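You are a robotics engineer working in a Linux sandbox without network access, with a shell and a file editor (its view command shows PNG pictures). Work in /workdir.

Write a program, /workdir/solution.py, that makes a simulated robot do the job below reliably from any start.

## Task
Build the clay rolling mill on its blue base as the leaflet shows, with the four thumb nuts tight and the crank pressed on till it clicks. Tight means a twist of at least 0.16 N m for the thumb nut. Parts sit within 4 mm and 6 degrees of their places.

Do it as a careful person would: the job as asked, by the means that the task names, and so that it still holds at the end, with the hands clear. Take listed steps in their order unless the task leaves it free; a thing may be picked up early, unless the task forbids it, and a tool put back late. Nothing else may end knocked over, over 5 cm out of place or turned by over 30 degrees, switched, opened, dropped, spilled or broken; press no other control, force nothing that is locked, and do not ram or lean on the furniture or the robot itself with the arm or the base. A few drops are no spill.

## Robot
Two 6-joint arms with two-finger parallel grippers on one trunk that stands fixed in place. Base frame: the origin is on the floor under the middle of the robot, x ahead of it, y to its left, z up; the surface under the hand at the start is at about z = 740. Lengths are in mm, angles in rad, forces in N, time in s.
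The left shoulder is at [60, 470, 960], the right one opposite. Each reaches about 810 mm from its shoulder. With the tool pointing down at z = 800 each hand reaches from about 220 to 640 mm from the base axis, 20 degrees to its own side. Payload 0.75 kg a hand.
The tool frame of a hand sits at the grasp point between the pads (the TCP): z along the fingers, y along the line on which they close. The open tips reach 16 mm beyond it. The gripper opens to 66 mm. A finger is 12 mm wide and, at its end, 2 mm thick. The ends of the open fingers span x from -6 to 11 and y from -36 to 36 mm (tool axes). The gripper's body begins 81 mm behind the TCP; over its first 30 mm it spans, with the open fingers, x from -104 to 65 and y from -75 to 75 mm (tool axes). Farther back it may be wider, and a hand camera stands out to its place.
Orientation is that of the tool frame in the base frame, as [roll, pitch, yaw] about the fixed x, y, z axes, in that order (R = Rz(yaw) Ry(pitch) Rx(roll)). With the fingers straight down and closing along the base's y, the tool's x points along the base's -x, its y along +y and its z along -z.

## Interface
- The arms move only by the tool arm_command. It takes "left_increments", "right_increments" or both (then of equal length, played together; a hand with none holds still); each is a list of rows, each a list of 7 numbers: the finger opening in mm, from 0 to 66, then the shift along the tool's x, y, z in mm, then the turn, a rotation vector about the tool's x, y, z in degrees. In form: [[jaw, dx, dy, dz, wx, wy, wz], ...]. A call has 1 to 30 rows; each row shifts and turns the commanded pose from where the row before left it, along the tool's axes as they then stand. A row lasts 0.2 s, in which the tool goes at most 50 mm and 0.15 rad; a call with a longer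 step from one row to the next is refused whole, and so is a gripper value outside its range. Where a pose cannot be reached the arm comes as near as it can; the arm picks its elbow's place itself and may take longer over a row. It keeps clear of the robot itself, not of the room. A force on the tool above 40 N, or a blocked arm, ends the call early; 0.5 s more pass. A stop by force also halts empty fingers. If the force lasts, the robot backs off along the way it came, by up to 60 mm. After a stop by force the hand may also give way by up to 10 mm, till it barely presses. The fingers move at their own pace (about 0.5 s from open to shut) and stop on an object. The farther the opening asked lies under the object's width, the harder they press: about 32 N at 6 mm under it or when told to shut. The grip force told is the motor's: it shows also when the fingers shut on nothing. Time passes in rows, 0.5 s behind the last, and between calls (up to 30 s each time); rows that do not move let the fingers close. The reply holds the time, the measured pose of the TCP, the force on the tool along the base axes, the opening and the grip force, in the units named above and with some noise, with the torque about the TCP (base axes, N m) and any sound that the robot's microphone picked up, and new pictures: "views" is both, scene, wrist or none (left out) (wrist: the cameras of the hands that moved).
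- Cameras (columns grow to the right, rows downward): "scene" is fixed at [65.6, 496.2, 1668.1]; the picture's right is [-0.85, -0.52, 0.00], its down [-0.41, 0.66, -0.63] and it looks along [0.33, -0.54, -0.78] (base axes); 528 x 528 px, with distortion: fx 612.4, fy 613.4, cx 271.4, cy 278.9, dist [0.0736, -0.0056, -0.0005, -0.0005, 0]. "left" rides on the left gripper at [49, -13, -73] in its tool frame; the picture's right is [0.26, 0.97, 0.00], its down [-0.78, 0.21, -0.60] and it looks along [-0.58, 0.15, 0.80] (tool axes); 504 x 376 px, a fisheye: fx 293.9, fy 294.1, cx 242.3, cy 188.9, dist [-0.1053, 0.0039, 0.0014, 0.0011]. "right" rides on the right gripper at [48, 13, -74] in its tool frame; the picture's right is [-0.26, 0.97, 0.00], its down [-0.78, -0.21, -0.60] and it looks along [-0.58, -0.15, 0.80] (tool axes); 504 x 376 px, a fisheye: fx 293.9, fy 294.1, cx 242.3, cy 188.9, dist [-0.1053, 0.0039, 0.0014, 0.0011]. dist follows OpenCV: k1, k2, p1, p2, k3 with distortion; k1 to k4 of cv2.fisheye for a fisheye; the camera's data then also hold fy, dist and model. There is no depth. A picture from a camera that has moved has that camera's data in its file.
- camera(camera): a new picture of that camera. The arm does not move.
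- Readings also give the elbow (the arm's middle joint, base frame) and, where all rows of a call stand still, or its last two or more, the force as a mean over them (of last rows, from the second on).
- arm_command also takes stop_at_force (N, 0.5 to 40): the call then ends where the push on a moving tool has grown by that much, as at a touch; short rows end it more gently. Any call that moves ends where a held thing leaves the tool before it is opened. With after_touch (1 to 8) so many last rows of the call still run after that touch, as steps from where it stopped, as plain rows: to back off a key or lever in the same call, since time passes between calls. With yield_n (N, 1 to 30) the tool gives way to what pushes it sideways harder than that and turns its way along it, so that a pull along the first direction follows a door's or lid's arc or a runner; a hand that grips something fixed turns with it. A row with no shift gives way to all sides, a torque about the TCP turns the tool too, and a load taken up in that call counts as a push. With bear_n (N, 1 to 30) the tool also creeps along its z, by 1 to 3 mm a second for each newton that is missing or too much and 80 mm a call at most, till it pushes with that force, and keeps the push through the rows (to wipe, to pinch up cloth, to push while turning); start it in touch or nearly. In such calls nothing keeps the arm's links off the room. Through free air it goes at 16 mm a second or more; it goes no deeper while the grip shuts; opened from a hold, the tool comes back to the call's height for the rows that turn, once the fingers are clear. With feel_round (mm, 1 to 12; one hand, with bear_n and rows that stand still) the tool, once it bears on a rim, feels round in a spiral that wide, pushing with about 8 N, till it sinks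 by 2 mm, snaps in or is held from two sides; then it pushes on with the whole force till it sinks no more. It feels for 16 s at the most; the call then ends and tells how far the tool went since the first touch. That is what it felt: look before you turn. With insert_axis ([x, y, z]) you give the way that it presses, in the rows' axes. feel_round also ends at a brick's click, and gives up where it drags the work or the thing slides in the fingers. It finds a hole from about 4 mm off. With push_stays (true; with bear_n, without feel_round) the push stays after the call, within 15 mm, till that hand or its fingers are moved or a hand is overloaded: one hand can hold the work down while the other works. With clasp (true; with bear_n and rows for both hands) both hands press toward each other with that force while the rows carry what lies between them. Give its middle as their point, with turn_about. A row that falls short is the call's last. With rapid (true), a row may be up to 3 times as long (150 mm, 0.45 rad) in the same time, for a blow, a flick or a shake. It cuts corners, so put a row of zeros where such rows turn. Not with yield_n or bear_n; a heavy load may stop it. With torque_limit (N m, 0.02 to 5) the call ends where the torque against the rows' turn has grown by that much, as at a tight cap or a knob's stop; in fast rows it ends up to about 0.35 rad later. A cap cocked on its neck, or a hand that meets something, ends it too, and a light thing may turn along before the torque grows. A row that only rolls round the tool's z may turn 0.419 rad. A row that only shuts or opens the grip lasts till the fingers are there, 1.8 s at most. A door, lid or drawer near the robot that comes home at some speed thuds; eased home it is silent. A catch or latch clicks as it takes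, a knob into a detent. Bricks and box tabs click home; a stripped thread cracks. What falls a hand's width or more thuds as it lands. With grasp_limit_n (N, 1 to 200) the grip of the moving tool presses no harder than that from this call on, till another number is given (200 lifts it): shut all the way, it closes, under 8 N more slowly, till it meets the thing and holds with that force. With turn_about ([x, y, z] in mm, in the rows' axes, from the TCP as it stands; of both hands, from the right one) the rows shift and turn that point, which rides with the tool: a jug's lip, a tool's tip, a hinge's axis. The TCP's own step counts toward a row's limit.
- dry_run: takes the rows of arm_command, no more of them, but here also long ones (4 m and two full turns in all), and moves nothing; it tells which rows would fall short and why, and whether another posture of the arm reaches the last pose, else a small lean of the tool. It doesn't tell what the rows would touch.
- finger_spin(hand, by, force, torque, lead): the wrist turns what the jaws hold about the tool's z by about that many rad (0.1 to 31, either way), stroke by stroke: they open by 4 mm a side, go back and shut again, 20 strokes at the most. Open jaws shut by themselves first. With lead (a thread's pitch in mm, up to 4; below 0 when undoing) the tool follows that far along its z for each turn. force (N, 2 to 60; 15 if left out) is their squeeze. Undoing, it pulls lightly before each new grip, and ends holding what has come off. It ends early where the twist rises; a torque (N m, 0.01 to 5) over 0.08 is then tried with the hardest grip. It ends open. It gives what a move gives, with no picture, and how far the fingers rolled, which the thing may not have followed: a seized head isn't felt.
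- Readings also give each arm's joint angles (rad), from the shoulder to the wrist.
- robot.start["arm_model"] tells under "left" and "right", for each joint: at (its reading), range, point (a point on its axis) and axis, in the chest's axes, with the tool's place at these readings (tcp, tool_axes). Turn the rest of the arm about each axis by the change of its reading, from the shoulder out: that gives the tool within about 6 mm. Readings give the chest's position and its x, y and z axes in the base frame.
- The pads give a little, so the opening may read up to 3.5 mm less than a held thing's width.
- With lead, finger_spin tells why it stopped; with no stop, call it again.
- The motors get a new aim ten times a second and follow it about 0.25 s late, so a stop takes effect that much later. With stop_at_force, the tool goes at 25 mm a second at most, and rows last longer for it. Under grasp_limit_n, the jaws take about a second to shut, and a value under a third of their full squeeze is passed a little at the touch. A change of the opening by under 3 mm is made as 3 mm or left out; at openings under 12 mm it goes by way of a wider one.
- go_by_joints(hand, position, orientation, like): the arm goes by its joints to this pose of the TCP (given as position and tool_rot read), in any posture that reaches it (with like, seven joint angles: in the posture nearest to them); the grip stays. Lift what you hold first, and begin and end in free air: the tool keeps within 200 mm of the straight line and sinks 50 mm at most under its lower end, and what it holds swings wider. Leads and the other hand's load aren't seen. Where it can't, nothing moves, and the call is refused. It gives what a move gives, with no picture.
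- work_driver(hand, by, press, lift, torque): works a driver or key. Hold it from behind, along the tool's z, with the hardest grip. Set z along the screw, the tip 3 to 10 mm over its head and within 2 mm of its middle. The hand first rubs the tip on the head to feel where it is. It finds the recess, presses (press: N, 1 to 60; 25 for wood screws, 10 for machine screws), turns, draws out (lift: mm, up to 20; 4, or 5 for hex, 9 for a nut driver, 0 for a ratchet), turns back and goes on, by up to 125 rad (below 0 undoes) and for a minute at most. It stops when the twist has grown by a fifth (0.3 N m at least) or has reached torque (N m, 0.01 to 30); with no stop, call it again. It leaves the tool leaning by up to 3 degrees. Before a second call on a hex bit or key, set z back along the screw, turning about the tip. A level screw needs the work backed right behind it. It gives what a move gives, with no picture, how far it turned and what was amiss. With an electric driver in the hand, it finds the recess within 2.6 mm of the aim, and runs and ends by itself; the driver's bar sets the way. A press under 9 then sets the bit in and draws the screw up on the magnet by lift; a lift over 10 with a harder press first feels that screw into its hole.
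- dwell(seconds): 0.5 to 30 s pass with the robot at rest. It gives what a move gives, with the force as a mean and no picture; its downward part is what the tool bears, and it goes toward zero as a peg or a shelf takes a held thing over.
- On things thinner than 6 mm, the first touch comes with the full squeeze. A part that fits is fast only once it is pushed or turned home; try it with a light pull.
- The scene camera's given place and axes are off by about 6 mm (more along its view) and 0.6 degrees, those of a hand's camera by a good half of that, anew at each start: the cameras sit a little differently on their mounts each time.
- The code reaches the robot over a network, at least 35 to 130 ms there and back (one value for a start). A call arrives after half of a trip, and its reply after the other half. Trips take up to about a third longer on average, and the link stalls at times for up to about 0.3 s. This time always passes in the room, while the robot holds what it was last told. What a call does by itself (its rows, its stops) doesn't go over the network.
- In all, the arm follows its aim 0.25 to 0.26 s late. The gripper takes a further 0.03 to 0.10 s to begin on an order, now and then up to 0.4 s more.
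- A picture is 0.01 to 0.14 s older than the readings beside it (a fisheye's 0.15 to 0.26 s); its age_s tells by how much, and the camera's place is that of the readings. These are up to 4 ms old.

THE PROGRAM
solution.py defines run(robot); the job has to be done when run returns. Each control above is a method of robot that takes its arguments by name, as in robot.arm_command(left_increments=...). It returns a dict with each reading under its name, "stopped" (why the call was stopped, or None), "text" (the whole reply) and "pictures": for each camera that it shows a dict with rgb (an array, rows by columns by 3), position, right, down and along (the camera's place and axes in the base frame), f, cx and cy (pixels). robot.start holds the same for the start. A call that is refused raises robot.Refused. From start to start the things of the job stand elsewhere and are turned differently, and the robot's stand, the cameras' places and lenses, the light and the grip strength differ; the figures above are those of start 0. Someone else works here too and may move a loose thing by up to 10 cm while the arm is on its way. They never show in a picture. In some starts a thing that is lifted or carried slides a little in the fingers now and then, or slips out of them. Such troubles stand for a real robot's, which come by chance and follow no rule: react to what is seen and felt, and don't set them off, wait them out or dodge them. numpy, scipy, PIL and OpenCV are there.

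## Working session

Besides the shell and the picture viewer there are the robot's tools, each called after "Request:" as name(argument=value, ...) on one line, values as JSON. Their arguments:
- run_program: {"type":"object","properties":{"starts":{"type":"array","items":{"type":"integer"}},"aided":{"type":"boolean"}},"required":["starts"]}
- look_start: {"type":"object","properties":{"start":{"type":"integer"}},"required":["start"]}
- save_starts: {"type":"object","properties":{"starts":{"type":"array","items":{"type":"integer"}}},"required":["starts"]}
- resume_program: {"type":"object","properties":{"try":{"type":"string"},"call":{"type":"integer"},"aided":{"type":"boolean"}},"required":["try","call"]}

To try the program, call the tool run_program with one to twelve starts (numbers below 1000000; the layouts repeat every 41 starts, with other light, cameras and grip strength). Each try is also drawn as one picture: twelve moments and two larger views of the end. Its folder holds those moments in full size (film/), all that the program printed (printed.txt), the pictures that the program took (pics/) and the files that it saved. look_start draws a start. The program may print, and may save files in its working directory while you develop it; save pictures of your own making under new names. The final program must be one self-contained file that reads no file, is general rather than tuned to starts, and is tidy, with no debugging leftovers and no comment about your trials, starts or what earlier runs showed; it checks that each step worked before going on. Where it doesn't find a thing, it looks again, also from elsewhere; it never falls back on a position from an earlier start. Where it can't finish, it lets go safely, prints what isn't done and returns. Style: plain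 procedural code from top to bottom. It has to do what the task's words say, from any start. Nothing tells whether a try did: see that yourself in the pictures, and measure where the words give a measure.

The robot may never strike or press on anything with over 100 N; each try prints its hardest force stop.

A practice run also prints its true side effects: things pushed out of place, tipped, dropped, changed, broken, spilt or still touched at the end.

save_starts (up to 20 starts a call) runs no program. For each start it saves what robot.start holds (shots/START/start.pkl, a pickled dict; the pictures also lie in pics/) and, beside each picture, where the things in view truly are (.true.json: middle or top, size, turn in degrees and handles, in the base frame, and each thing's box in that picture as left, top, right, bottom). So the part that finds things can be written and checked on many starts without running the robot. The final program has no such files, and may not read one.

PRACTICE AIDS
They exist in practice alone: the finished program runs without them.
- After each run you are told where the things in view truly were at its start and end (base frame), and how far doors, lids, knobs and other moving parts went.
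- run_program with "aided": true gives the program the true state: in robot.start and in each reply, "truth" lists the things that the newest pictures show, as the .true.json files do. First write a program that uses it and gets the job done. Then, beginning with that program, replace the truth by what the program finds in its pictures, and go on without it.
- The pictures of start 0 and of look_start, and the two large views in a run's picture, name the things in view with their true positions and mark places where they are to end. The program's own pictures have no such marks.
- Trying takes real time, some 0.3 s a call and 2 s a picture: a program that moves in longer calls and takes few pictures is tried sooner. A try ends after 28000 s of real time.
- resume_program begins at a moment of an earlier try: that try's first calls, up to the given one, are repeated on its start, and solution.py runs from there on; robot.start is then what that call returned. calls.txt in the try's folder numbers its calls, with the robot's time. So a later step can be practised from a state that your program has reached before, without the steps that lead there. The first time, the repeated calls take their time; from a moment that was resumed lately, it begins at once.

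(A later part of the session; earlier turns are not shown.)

```bash
cd /workdir && sed -n 185,225p dev/src/e_see.py; cat dev/src/f_plan.py
```

```text
ARM_STATE = len(ARM_SPREAD)
GRID = np.array(list(product(np.arange(150, 800, 10), np.arange(-600, 610, 10), [TABLE])))


def slot(job, item):
    if item.kind is None:
        first = ARM_STATE * (item is job.arms[1])
        return slice(first, first + ARM_STATE)
    first = 2 * ARM_STATE + 6 * [t is item for t in job.things].index(True)
    return slice(first, first + 6)


def place_of(item):
    if item is None:
        return np.eye(4)
    return true_pose(item) if item.kind is None else place_of(item.carrier) @ item.pose


def spot(item):
    return place_of(item)[:3, 3]


def loosen(job, thing, mm, degrees, afresh=False, axes=None):
    """Widens what is known of a thing's pose, by these spreads along and about the room's axes or the given ones."""
    own, T = slot(job, thing), place_of(thing)
    if afresh:
        job.doubt[own], job.doubt[:, own] = 0, 0
    axes = adjoint(inverse(T) @ (shift(T[:3, 3]) if axes is None else axes))
    axes = axes * np.r_[np.ones(3) * mm, np.ones(3) * degrees * DEG]
    job.doubt[own, own] += axes @ axes.T


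def put_on_table(job, thing, T, mm, degrees):
    thing.carrier, thing.pose = None, T
    give = 1.5 if thing.kind in (IDLER, DRIVER, CRANK) else 0.15
    loosen(job, thing, (mm, mm, give), (give, give, degrees), afresh=True)


def add_thing(job, kind, T, mm, degrees):
    thing = Record(kind=kind, seen=0, missed=0, seen_at=-1, long_end=0.0, moves=0, number=job.count)
    job.count += 1

# ---------------------------------------------------------------- planning grips and paths

EASY_REACH, FULL_REACH = 530.0, 588.0
HAND = [box((-28, 28), (-77, 77), (-125, -81)), box((-32, 32), (-32, 32), (-235, -125)),
        box((-106, -28), (-25, 25), (-140, -87)), box((28, 66), (-26, 26), (-100, -70))]
HAND_CORNERS = np.vstack([list(product(*zip(s.a, s.b))) for s in HAND])


def make_holds(points, width, leans, closes_along_x=False):
    """Ways to hold a thing, as tool frames in its own frame, with the lean about the closing line."""
    base = pointing((0, 0, 0), 90.0 * closes_along_x)
    return [Record(tool=shift(p) @ base @ spin(-Y * lean * DEG), width=width, lean=lean,
                   cost=cost + abs(lean) / 20 + (lean / 35) ** 2) for p, cost in points for lean in leans]


def equip_kinds():
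    """Gives each kind its holds, the turns that leave it alike, and the tilts that closing fingers may give it."""
    leans, half_turn = (0, 10, -10, 20, -20, 30, -30, 40, -40, 50), [np.eye(4), spin(Z * np.pi)]
    for kind in KINDS:
        kind.alike, kind.tilts = half_turn, []
    for kind in (BEARING, SPACER, CAP):
        top = kind.solids[0].b[2]
        kind.holds = make_holds([((x, 0, top + up), abs(x) / 8 + abs(up + 4) / 12)
                                 for x, up in ((0, -4), (0, 1), (-15, -2), (15, -2), (-30, -2))], 20, leans)
        kind.tilts = [(spin(X * s * a * DEG, Z * (top - 9)), a / 5) for s in PAIR for a in (12, 24)]
    for kind in (IDLER, DRIVER):
        kind.holds = make_holds([((0, 0, 8), 0), ((0, 0, 12), 1), ((0, -14, 11), 1.5), ((0, 14, 11), 1.5)], 32, leans, True)
        kind.holds += [Record(**{**vars(h), "tool": spin(Z * np.pi) @ h.tool}) for h in kind.holds]
        kind.alike = [spin(Y * a * DEG) for a in (0, 12, -12, 24, -24)]
    IDLER.alike = IDLER.alike + [spin(Z * np.pi) @ S for S in IDLER.alike]
    BOARD.holds = make_holds([((0, y, 65.5), abs(y) / 20) for y in (0, -25, 25)], 52, leans, True)
    BOARD.holds += make_holds([((0, s * 48.2, 70), 2.5) for s in PAIR], 52, leans, True)
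    BOARD.holds += make_holds([((0, s * 48.2, 74), 3) for s in PAIR], 7.7, leans)
    NUT.holds = make_holds([((0, 0, 20.5), 0)], 25, (0,))
    for lean in (10, 20, 30, 38, 46, 53):
        NUT.holds += make_holds([(apply(pointing(Z * 12, 0, lean), (-3.5, 0, -9 - lean / 20)), 0)], 25, (lean,))
    NUT.alike = [spin(Z * a * DEG) for a in range(0, 360, 15)]
    CRANK.holds = []
    for lean, side in product((-30, -20, -10, 0, 10), PAIR):
        tip = pointing((21 + 0.12 * lean, -20, 2), 90 - 90 * side, side * lean)
        CRANK.holds += [Record(tool=tip @ shift((-3.8, 0, -17)), width=7.5, lean=lean, cost=2 - 2 * side + (lean + 30) / 7)]
    CRANK.alike = [np.eye(4)]


equip_kinds()


def strain(arm, T, grace=0.0):
    """How awkward a pose is for an arm; infinite where it cannot get there."""
    far = reach(arm, T)
    if far > FULL_REACH + 3 * grace:
        return np.inf
    q = joints_of(arm, T)
    room = min((q - JOINT_LOW).min(), (JOINT_HIGH - q).min())
    return np.inf if room < 0 else (max(0, far - EASY_REACH) / 28) ** 2 + max(0, 1 - room / 0.3) * 2 + abs(q[5]) / 4


def cloud_of(things):
    return np.vstack([np.zeros((0, 3))] + [apply(place_of(t), t.kind.cloud) for t in things])


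def obstacles(job, *leave_out):
    return cloud_of([t for t in job.things if not any(t is o for o in leave_out) and not in_hand(t)])


def in_hand(thing):
    return thing.carrier is not None and thing.carrier.kind is None


def hand_distance(Q, gap):
    """Distance of points, given in the tool frame, from the hand."""
    x, y, back = Q[:, 0] - 3, np.abs(Q[:, 1]) - gap / 2, 17 - Q[:, 2]
    width = np.maximum(-x - np.minimum(5 + 0.36 * back, 31), x - np.minimum(6.5 + 0.27 * back, 24))
    out = np.c_[0.95 * width, np.maximum(-y, 0.92 * (y - np.minimum(2.2 + 0.43 * back, 26))), np.abs(back - 49) - 49]
    finger = np.linalg.norm(np.maximum(out, 0), axis=1) + np.minimum(out.max(1), 0)
    return np.minimum(finger, distance(HAND, Q))


def clearance(job, T, gap, cloud, load=None):
    """How far the hand at T, and the thing that it holds, keep from the table, the leaflet and the points."""
    tips = [(x, s * (gap / 2 + 2), 17) for x in (-2, 9) for s in PAIR]
    corners = apply(T, np.vstack([tips, HAND_CORNERS]))
    low, high = corners.min(0) - 30, corners.max(0) + 30
    room = min(corners[:4, 2].min() - TABLE + 2, corners[4:, 2].min() - TABLE - 8)
    facing = corners[np.abs(corners[:, 1] - job.leaflet[1]) < 230]
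    if len(facing):
        room = min(room, (job.leaflet[0] + 0.3 * (facing[:, 2] - TABLE) - facing[:, 0]).min())
    near = cloud[((cloud > low) & (cloud < high)).all(1)]
    if len(near):
        room = min(room, hand_distance(apply(inverse(T), near), gap).min())
    if load is not None:
        carried = T @ load.pose
        near = cloud[np.linalg.norm(cloud - apply(carried, load.kind.middle), axis=1) < load.kind.radius + 30]
        room = min(room, apply(carried, load.kind.cloud)[:, 2].min() - TABLE,
                   distance(load.kind.solids, apply(inverse(carried), near)).min(initial=30))
    return room


def crowding(room):
    return np.inf if room < 1.0 else 2 * max(0, 1 - room / 5) ** 2


def backed(T, by):
    return T @ shift(-Z * by)


def way_to_take(job, arm, kind, T, hold, cloud):
    """The best tool pose for taking a thing at T with this hold."""
    options = []
    for S, (tilt, extra) in product(kind.alike, [(np.eye(4), 0)] + kind.tilts):
        tool = T @ tilt @ S @ hold.tool
        options.append((strain(arm, tool) + extra + norm(S[:2, 2]), tool, tilt, S))
    best = Record(cost=np.inf)
    for cost, tool, tilt, S in sorted(options, key=lambda o: o[0]):
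        if cost >= best.cost:
            break
        for spare in (17,) if norm(tilt[:2, 2]) > 0 else (14, 9):
            jaw = min(66, hold.width + spare)
            room = min(clearance(job, backed(tool, by), jaw, cloud) for by in (0, 20, 45))
            if cost + crowding(room) + (spare == 9) < best.cost:
                best = Record(cost=cost + crowding(room) + (spare == 9), arm=arm, hold=hold, jaw=jaw,
                              tool=inverse(T) @ tool, held=inverse(S @ hold.tool))
            if room > 4:
                break
    return best


def way_to_put(job, arm, goals, tool, width, cloud, drops=(0,), rise=25, grace=0.0):
    """The best of the goal poses for a thing that is held with the tool at `tool` in its frame."""
    best = Record(cost=np.inf)
    for cost, k in sorted((strain(arm, shift(Z * rise) @ T @ tool, grace) + extra, k) for k, (T, extra) in enumerate(goals)):
        T = goals[k][0]
        for drop in drops:
            if cost + drop / 8 < best.cost:
                room = grace + min(clearance(job, shift(Z * (drop + up)) @ T @ tool, width + 4, cloud) for up in (0, rise / 2))
                if cost + drop / 8 + crowding(room) < best.cost:
                    best = Record(cost=cost + drop / 8 + crowding(room), goal=T, drop=drop)
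    return best


def alike_goals(kind, T):
    return [(T @ S, norm(S[:2, 2])) for S in kind.alike]


def way_to_fit(job, arm, seat, site, tool, width, cloud, grace=0.0):
    """The best way of bringing a held thing to its seat on a mill at `site`."""
    kind, T = seat.kind, site @ seat.pose
    lean = np.arccos(min(1, -tool[2, 2])) / DEG
    if kind is NUT and lean > 5 or kind is BOARD and width < 20:
        return Record(cost=np.inf)
    if kind is CRANK:
        # With its arm raised and the fingers leaning toward the gap between the nuts, there is most room for them.
        raised = (11.5 if tool[0, 0] < 0 else 15) * DEG - np.arctan2(tool[0, 2], -tool[2, 2])
        goals = [(shift(-8 * T[:3, 1]) @ T @ spin(-Y * raised), 0)]
        way = way_to_put(job, arm, goals, tool, width, cloud, grace=grace + 4, rise=0)
        return Record(cost=way.cost, goal=T @ spin(-Y * raised), drop=0)
    drops = (0, 4, 8, 12) if kind in (BEARING, SPACER, CAP) else (0,)
    rise = 20 if kind is NUT else 0.6 * (TABLE + STUD_TOP - T[2, 3])
    return way_to_put(job, arm, alike_goals(kind, T), tool, width, cloud, drops, rise, grace)


def fitting_holds(job, seat, site, cloud):
    """The holds with which an arm could bring a part to this seat, best first."""
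    ways = [(hold.cost + way_to_fit(job, arm, seat, site, hold.tool, hold.width, cloud).cost, arm, hold)
            for arm in job.arms for hold in seat.kind.holds if abs(hold.lean) <= (20 if seat.entry > 20 else 30)]
    if min(w[0] for w in ways) == np.inf:
        raise Trouble(f"no hand reaches the place of the {seat.kind.name}")
    return sorted((w for w in ways if w[0] < np.inf), key=lambda w: w[0])


def direct_way(job, kind, T, fitting, cloud):
    """The best way of taking a thing at T that also suits its seat."""
    best = Record(cost=np.inf)
    cloud = np.vstack([cloud, apply(T, kind.cloud)])
    for cost, arm, hold in fitting:
        if cost < best.cost:
            way = way_to_take(job, arm, kind, T, hold, cloud)
            way.cost += cost
            best = way if way.cost < best.cost else best
    return best


def find_bounds(job):
    """The table's near edge and the foot of the leaflet, from the map of the bare table."""
    x, y = (GRID[:, :2] - spot(job.base)[:2]).T
    rows = np.unique(GRID[:, 0])
    bare = np.array([job.bare[m].sum() / max(1, job.watched[m].sum()) for m in (
        (GRID[:, 0] == row) & (np.abs(y) < 170) for row in rows)]) > 0.6
    behind = rows[~bare & (rows > spot(job.base)[0] + 130)]
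    job.edge = rows[bare].min() - 5
    job.leaflet = behind.min(initial=rows[-1]) - 5, spot(job.base)[1]


def bare_table(job):
    """A map of how far each place is from anything but the bare table."""
    bare = (job.bare >= 1) & (job.bare >= 0.6 * job.watched)
    bare = cv2.morphologyEx(np.pad(bare.reshape(65, -1), 1).astype(np.uint8), cv2.MORPH_CLOSE, np.ones((3, 3)))
    bare[[0, -1]], bare[:, [0, -1]] = 0, 0
    return 10 * cv2.distanceTransform(bare, cv2.DIST_L2, 5)[1:-1, 1:-1].ravel() - 5


def grid_index(P):
    cell = np.clip(np.round((P[:, :2] - GRID[0, :2]) / 10).astype(int), 0, (64, 120))
    return cell[:, 0] * 121 + cell[:, 1]


def free_table(job, cloud):
    """A map of how far each place is from all these points and from the edges of the bare table."""
    free = np.ones(len(GRID), np.uint8)
    free[grid_index(cloud)] = 0
    return np.minimum(10 * cv2.distanceTransform(free.reshape(65, -1), cv2.DIST_L2, 5).ravel() - 5, bare_table(job))


def ways_to_take(job, thing, arms, *leave_out):
    """The best way of taking a thing for each arm and each lean."""
    cloud = obstacles(job, *leave_out)
    ways = [way_to_take(job, arm, thing.kind, place_of(thing), hold, cloud) for arm in arms for hold in thing.kind.holds]
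    best = {}
    for way in sorted((w for w in ways if w.cost < np.inf), key=lambda w: w.cost + w.hold.cost):
        best.setdefault((way.arm.name, way.hold.lean), way)
    return list(best.values())


def way_round(job, thing, takes, onward, keep_clear, later):
    """One of the takes and a free place for the thing, where one of the onward holds can take it among `later`."""
    kind, cloud = thing.kind, obstacles(job, thing)
    free, options = free_table(job, np.vstack([cloud, keep_clear])), []
    places = (free > 22) & (np.round(GRID[:, :2] / 10) % 2 == 0).all(1) & (np.abs(GRID[:, 1]) < 470)
    for p, yaw in product(GRID[places], np.arange(0, kind.period, 30 * DEG)):
        T = frame(turn(Z * yaw), p + Z * (16 if kind in (IDLER, DRIVER) else kind.lies))
        room = free[grid_index(apply(T, kind.cloud[::9]))].min()
        second = min(c + least_strain(arm, kind, T, hold) for c, arm, hold in onward[:4]) if room >= 14 else np.inf
        if second < np.inf:
            extra = 3 * max(0, 1 - room / 35) + norm(p - spot(thing)) / 300
            options += [(w.cost + w.hold.cost + least_strain(w.arm, kind, T, w.hold) + second + extra, extra, w, T)
                        for w in takes[:8]]
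    best = Record(cost=np.inf)
    for bound, extra, way, T in sorted(options, key=lambda o: o[0])[:400]:
        if bound >= best.cost - 0.5:
            break
        put = way_to_put(job, way.arm, alike_goals(kind, T), way.hold.tool, way.hold.width + 6, cloud)
        if put.cost < np.inf:
            cost = way.cost + way.hold.cost + put.cost + extra + direct_way(job, kind, T, onward[:6], later).cost
            best = Record(cost=cost, thing=thing, take=way, goal=T) if cost < best.cost else best
    return best


def least_strain(arm, kind, T, hold):
    if norm(T[:3, 3] - arm.shoulder) > FULL_REACH + 60 + 3 * abs(hold.lean):
        return np.inf
    return min(strain(arm, T @ S @ hold.tool) for S in kind.alike[::1 + (kind is NUT)])


def within_reach(arm, T):
    wrist = T[:3, 3] - arm.links[2] * T[:3, 2] - arm.shoulder
    allowed = np.sqrt(FULL_REACH ** 2 - wrist[2] ** 2)
    return shift(-unit(wrist * [1, 1, 0]) * max(0, norm(wrist[:2]) - allowed)) @ T


def path_to(job, arm, T):
    """A joint path to T that rises as far as needed to pass over everything."""
    here, cloud = true_pose(arm), obstacles(job)
    load = arm.held
    least = min(12, *(clearance(job, end, arm.jaw, cloud, load) - 0.5 for end in (here, T)))
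    path = straight(arm, here, T)
    if apart(here, T)[1] < 25 and apart(here, T)[0] < 120 and all(
            clearance(job, true_pose(arm, q), arm.jaw, cloud, load) > least for q in path):
        return path
    for lift in range(0, 260, 20):
        A, B = (within_reach(arm, shift(Z * (max(here[2, 3], T[2, 3]) + lift - end[2, 3])) @ end) for end in (here, T))
        first, last = joints_for(arm, A), joints_for(arm, B)
        middle = list(np.linspace(first, last, int(np.abs(last - first).max() / 0.05) + 2))
        if all(clearance(job, true_pose(arm, q), arm.jaw, cloud, load) > 15 for q in middle):
            break
    return straight(arm, here, A) + middle + straight(arm, B, T)
```

```bash
cd /workdir && cat dev/src/g_order.py dev/src/h_hands.py
```

```text
# ---------------------------------------------------------------- planning the build

def make_seat(kind, p, entry, out=Z):
    """entry: how far from its seat, in the direction `out`, a part first meets what guides it there."""
    return Record(kind=kind, pose=shift(p), entry=entry, out=out, part=None, fitting=None)


def make_seats():
    """The parts' places on the base, in the order of the leaflet."""
    def blocks(kind, z):
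        return [make_seat(kind, (0, s * STUD_Y, z), STUD_TOP - z) for s in (1, -1)]

    return [*blocks(BEARING, PLATE), make_seat(IDLER, (0, 0, 46), 16),
            *(make_seat(BOARD, (s * POCKET_X, 0, 8), 8) for s in (1, -1)),
            *blocks(SPACER, 46), make_seat(DRIVER, (0, 0, 83), 16), *blocks(CAP, 83),
            *(make_seat(NUT, (t * STUD_X, s * STUD_Y, 113), 13) for s in (1, -1) for t in (1, -1)),
            make_seat(CRANK, (0, -81, 83), 17, -Y)]


def loose(job, kind):
    """The parts of a kind that still lie on the table, from left to right."""
    wanted = sum(seat.kind is kind and seat.part is None for seat in job.seats)
    return sorted([t for t in of_kind(job, kind) if t.carrier is None][:wanted], key=lambda t: -spot(t)[1])


def pairs(job):
    """Each empty seat with the loose part that is meant for it."""
    waiting = {kind.name: loose(job, kind) for kind in KINDS}
    return [(seat, waiting[seat.kind.name].pop(0)) for seat in job.seats if seat.part is None and waiting[seat.kind.name]]


def mill_cloud(job, T, seat):
    """The mill on a base at T, as it stands when a seat's turn comes."""
    earlier = job.seats[:[s is seat for s in job.seats].index(True)]
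    return apply(T, np.vstack([BASE.cloud] + [apply(s.pose, s.kind.cloud) for s in earlier]))


def along(route):
    return [between(A, B, share) for A, B in zip(route, route[1:]) for share in np.linspace(0, 1, 9)]


def swept(route):
    """Points of the table that the base's plate passes over."""
    plate = np.array(list(product(np.linspace(-75, 75, 17), np.linspace(-90, 90, 19), [0])))
    return np.vstack([apply(T, plate) for T in along(route)])


def in_lane(thing, route):
    """Whether the base would come too near to a thing on its route."""
    P = apply(place_of(thing), thing.kind.cloud[::3])
    P[:, 2] = np.maximum(TABLE, P[:, 2] - 20)
    gaps = [distance(BASE.solids[:1], apply(inverse(T), P)).min() for T in along(route)]
    return min(gaps) < min(9, gaps[0] - 1)


def awkwardness(job, T):
    """How far the arms have to stretch to the studs and pockets of a base at T."""
    tools = [pointing(apply(T, (s * STUD_X, t * STUD_Y, STUD_TOP + 30))) for s in PAIR for t in PAIR]
    tools.append(pointing(apply(T, (POCKET_X - 25, 0, 80))))
    return sum((max(0, min(reach(arm, tool) for arm in job.arms) - EASY_REACH) / 28) ** 2 for tool in tools)


def route_for_base(job):
    """Poses through which the base can slide to where the arms reach all of it easily."""
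    here, options = upright(job.base), []
    nearest = min(max(job.edge + 82, 335), here[0, 3])
    for x, y in product(nearest + np.array([0, 10, 20]), range(-50, 51, 10)):
        goal = shift((x, y, TABLE))
        for route in ([here, goal], [here, shift((x, here[1, 3], TABLE)), goal]):
            kinds = [t.kind for t in job.things if t is not job.base and t.carrier is None and in_lane(t, route)]
            effort = sum(100 if kind in (REST, IDLER, DRIVER) else 1 for kind in kinds) + 0.3 * len(route)
            options.append((awkwardness(job, goal) + apart(here, goal)[0] / 80 + effort, route))
    return min(options, key=lambda o: o[0])[1]


def stud_hold(job, arm, route):
    """The best pose of the tool, in the base's frame, for drawing it by the near stud on the arm's side."""
    others, best = obstacles(job, job.base), (np.inf, None)
    for height, yaw, lean in product((55, 70, 85), (30, 45, 60, 75), (15, 22, 29, 36, 43)):
        tool = pointing((-STUD_X, arm.side * STUD_Y, height), -arm.side * yaw, lean)
        cost = max(strain(arm, T @ tool) for T in route) + height / 20
        if cost < best[0] and (arm.side * apply(tool, HAND_CORNERS)[:, 1]).min() > 12:
            room = min(clearance(job, backed(T @ tool, by), 26, np.vstack([others, apply(T, BASE.cloud)]))
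                       for T in (route[0], between(*route[:2], 0.5), *route[1:]) for by in (0, 20, 40))
            if cost + crowding(room - 2) < best[0]:
                best = cost + crowding(room - 2), tool
    return best[1]


def fitters_of(fitting):
    """The arms that can fit a part without much trouble."""
    return list({arm.name: arm for cost, arm, _ in fitting if cost < fitting[0][0] + 4}.values())


def holds_of(arms, kind):
    return sorted(((hold.cost, arm, hold) for arm in arms for hold in kind.holds), key=lambda h: h[0])


def way_to_free(job, thing, keep_clear):
    """A way of moving aside a neighbour that keeps the hands from a thing."""
    for other in sorted(job.things, key=lambda t: norm(spot(t) - spot(thing)))[1:5]:
        if other.carrier is None and other.kind not in (BASE, REST, IDLER, DRIVER):
            for take in ways_to_take(job, thing, job.arms, other)[:1]:
                tool = place_of(thing) @ take.tool
                hand = apply(tool, np.array(list(product((-20, 20, 60), range(-70, 71, 20), range(-150, 20, 10)))))
                way = way_round(job, other, ways_to_take(job, other, job.arms), holds_of(job.arms, other.kind),
                                np.vstack([keep_clear, hand]), obstacles(job, other))
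                if way.cost < np.inf:
                    return way
    return Record(cost=np.inf)


def next_move(job, thing, fitting, mill, keep_clear):
    """Where to set a part down so that it can be fitted to the mill; else a step toward that."""
    takes, fitters = ways_to_take(job, thing, job.arms), fitters_of(fitting)
    if not takes:
        return way_to_free(job, thing, keep_clear)
    way = way_round(job, thing, takes, fitting, keep_clear, np.vstack([obstacles(job, thing, job.base), mill]))
    if way.cost == np.inf and not any(w.arm is arm for w in takes for arm in fitters):
        way = way_round(job, thing, takes, holds_of(fitters, thing.kind), GRID[:0], obstacles(job, thing))
    if way.cost == np.inf and len(keep_clear):
        way = way_round(job, thing, takes, holds_of(job.arms, thing.kind), keep_clear, obstacles(job, thing))
    return way


def next_clearing(job, route):
    """The way of moving the next part that has to go before the base is drawn along its route."""
    for seat, thing in sorted(pairs(job), key=lambda pair: abs(spot(pair[1])[1] - route[-1][1, 3]) + spot(pair[1])[0]):
        mill = mill_cloud(job, route[-1], seat)
        seat.fitting = seat.fitting or fitting_holds(job, seat, route[-1], mill)
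        holds, cloud = holds_of(fitters_of(seat.fitting), thing.kind), np.vstack([obstacles(job, job.base), mill])
        if thing.kind not in (IDLER, DRIVER) and thing.moves < 3 and (
                in_lane(thing, route) or direct_way(job, thing.kind, place_of(thing), holds, cloud).cost == np.inf):
            way = next_move(job, thing, seat.fitting, mill, swept(route))
            if way.cost < np.inf:
                return way
    return None


# ---------------------------------------------------------------- looking, taking and setting down

# Where the left hand looks from at first: place, bearing and lean. The right hand does the same, mirrored.
SURVEY = [((300, 70, 965), -15, 0), ((390, 120, 965), -50, 5), ((400, 210, 960), 0, -10), ((270, 220, 945), 10, -10),
          ((260, 420, 945), 0, -10), ((420, 420, 950), 0, -10), ((520, 320, 960), -25, -10), ((450, 150, 965), -100, 10),
          ((330, 120, 930), 40, 10)]
PARKED = ((230, 400, 1000), 0, 0)


def sided(arm, p, yaw, lean):
    return pointing(np.multiply(p, (1, arm.side, 1)), arm.side * yaw, lean)


def swing(job, arm, T):
    """Moves by the joints to a pose high over the table."""
    follow(job, arm, np.linspace(arm.joints, joints_of(arm, T), 8)[1:])


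def look(job, arm):
    rest(job, arm, views="wrist")
    view = study(job, arm, job.reply["pictures"][arm.name])
    map_table(job, arm, view)
    return view


def park(job, arm):
    if apart(arm.read, sided(arm, *PARKED))[0] > 60:
        follow(job, arm, path_to(job, arm, sided(arm, *PARKED)))


def travel(job, arm, T, alone=True):
    """Brings the tool to T over the top of everything, with the other hand out of the way."""
    for other in job.arms:
        if alone and other is not arm:
            park(job, other)
    for _ in range(3):
        if follow(job, arm, path_to(job, arm, T), 35 if arm.held is None else 25):
            return
    raise Trouble(f"the {arm.name} arm is held up")


def survey(job):
    """Looks over the whole table with both hands' cameras."""
    replies = []
    swing(job, job.arms[1], sided(job.arms[1], *PARKED))
    for arm in job.arms:
        for pose in SURVEY:
            swing(job, arm, sided(arm, *pose))
            rest(job, arm, views="wrist")
            replies.append((arm, job.reply))
        swing(job, arm, sided(arm, *PARKED))
    study_all(job, replies)
    note_reply(job, job.reply)
    if not of_kind(job, BASE):
        raise Trouble("the base is not in sight")
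    job.base = of_kind(job, BASE)[0]
    if abs(heading(job.base.pose)) > np.pi / 2:
        put_on_table(job, job.base, job.base.pose @ spin(Z * np.pi), 2, 1)
    rollers = of_kind(job, IDLER)[:1] + of_kind(job, DRIVER)[:1]
    if len(rollers) == 2:
        middle = np.mean([spot(t) for t in rollers], 0)
        add_thing(job, REST, frame(upright(rollers[0])[:3, :3], [*middle[:2], TABLE]), 0, 0)
    find_bounds(job)


def just_seen(job, thing):
    return known(job, thing) and thing.seen_at == job.looks


def views_of(job, p):
    """Poses from which a hand's camera shows a place and what lies around it, the easiest first."""
    views = []
    for arm, yaw in product(job.arms, range(-180, 180, 60)):
        T = within_reach(arm, pointing((*(p[:2] - 25 * turn(Z * yaw * DEG)[:2, 0]), 945), yaw, -5))
        T = T if reach(arm, T) < FULL_REACH - 20 else shift(-20 * unit((p - arm.shoulder) * [1, 1, 0])) @ T
        cost = strain(arm, T) + norm(T[:2, 3] - p[:2]) / 15 + abs(yaw) / 60
        if cost < 20 and T[0, 3] > 200 and clearance(job, T, 66, obstacles(job)) > 20:
            views.append((cost, arm, T))
    return [view[1:] for view in sorted(views, key=lambda v: v[0])]


def search(job, kind, found):
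    """Looks around where a thing of this kind was last, then over the whole table, till found() holds."""
    views = views_of(job, job.last_place[kind.name])[:4] if kind.name in job.last_place else []
    for arm, T in views + [(arm, sided(arm, *pose)) for arm in job.arms for pose in SURVEY]:
        if found():
            return
        arm.jaw = 66.0
        travel(job, arm, T)
        look(job, arm)
    if not found():
        raise Trouble(f"no {kind.name} is in sight")


def take(job, thing, way):
    """Takes a thing from where it lies."""
    arm, planned, name = way.arm, place_of(thing), thing.kind.name
    arm.jaw = way.jaw
    for back in (65, 25):
        T = backed(place_of(thing) @ way.tool, back)
        if back > 25:
            travel(job, arm, T)
        else:
            glide(job, arm, T)
        look(job, arm)
        if not just_seen(job, thing) or apart(planned, place_of(thing))[0] > 8:
            raise Trouble(f"the {name} is not where it was")
    T = place_of(thing) @ way.tool
    settle(job, arm, backed(T, 25), 1.2, tries=4)
    glide(job, arm, shift(Z) @ T, 8)
    if settle(job, arm, T, 1.0, slack=(0.5, 0.5, 0.6), tries=6) > 4.5:
        glide(job, arm, backed(T, 65))
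        raise Trouble(f"the fingers do not get round the {name}")
    off = to_step(inverse(true_pose(arm)) @ T) * [1, 0, 1, 0, 1, 0]
    grip(job, arm, 0)
    if not near_width(arm, way.hold.width):
        grip(job, arm, way.jaw)
        glide(job, arm, backed(T, 65))
        raise Trouble(f"the fingers missed the {name}")
    thing.lay = place_of(thing)
    thing.carrier, thing.pose, arm.held, arm.width = arm, from_step(off) @ way.held, thing, way.hold.width
    loosen_in_hand(job, arm, 1.5, 2, afresh=True)
    glide(job, arm, within_reach(arm, shift(Z * 30) @ T), 8)
    check_hand(job, arm)


def loosen_in_hand(job, arm, mm, degrees, afresh=False):
    """A held thing is centred by the pads, but may slide along them and swivel between them."""
    loosen(job, arm.held, (mm, 0.25 * afresh, mm), (0.6 * afresh, degrees, 0.8 * afresh), afresh, true_pose(arm))


def check_hand(job, arm):
    """Takes a look, and finds anew how the thing sits in the fingers."""
    loosen_in_hand(job, arm, 0.4, 0.7)
    look(job, arm)
    if not just_seen(job, arm.held):
        loosen_in_hand(job, arm, 4, 8)
        look(job, arm)


def let_go(job, arm, opening, back=45):
    """Opens the fingers without a jerk and draws them back."""
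    thing, T = arm.held, true_pose(arm)
    grip(job, arm, opening)
    arm.held = None
    put_on_table(job, thing, T @ thing.pose, 2, 2)
    glide(job, arm, backed(true_pose(arm), back), 10)


def feed(job, arm, T, pace=6.0, extra=0.0, out=Z):
    """Feeds the tool against the direction `out` to T, or `extra` farther if it can. Tells how far it falls short."""
    glide(job, arm, shift(-out * extra) @ T, pace, free=False)
    for _ in range(2):
        short = out @ (true_pose(arm) - T)[:3, 3]
        if short > 1:
            nudge(job, arm, correction(arm, shift(out * max(0, short - 5)) @ T, np.zeros(3), (0.5, 0.5, 0.5))[0])
    return out @ (true_pose(arm) - T)[:3, 3]


def set_down(job, arm, goal):
    """Stands the held thing on the table."""
    thing = arm.held
    way = way_to_put(job, arm, alike_goals(thing.kind, goal), inverse(thing.pose), arm.width + 6, obstacles(job), grace=2.5)
    goal = way.goal if way.cost < np.inf else goal
    travel(job, arm, within_reach(arm, shift(Z * 20) @ goal @ inverse(thing.pose)))
    check_hand(job, arm)
    T = goal @ inverse(thing.pose)
    settle(job, arm, shift(Z * 12) @ T, 2, tries=3)
    feed(job, arm, T, extra=1.5)
    let_go(job, arm, arm.width + 10)
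    put_on_table(job, thing, frame(goal[:3, :3], [*spot(thing)[:2], goal[2, 3]]), 2, 3)
    look(job, arm)


def move_part(job, way):
    way.thing.moves += 1
    take(job, way.thing, way.take)
    set_down(job, way.take.arm, way.goal)


def empty_hands(job):
    """Puts back whatever a hand still holds."""
    for arm in job.arms:
        if arm.held is not None:
            set_down(job, arm, arm.held.lay)
```

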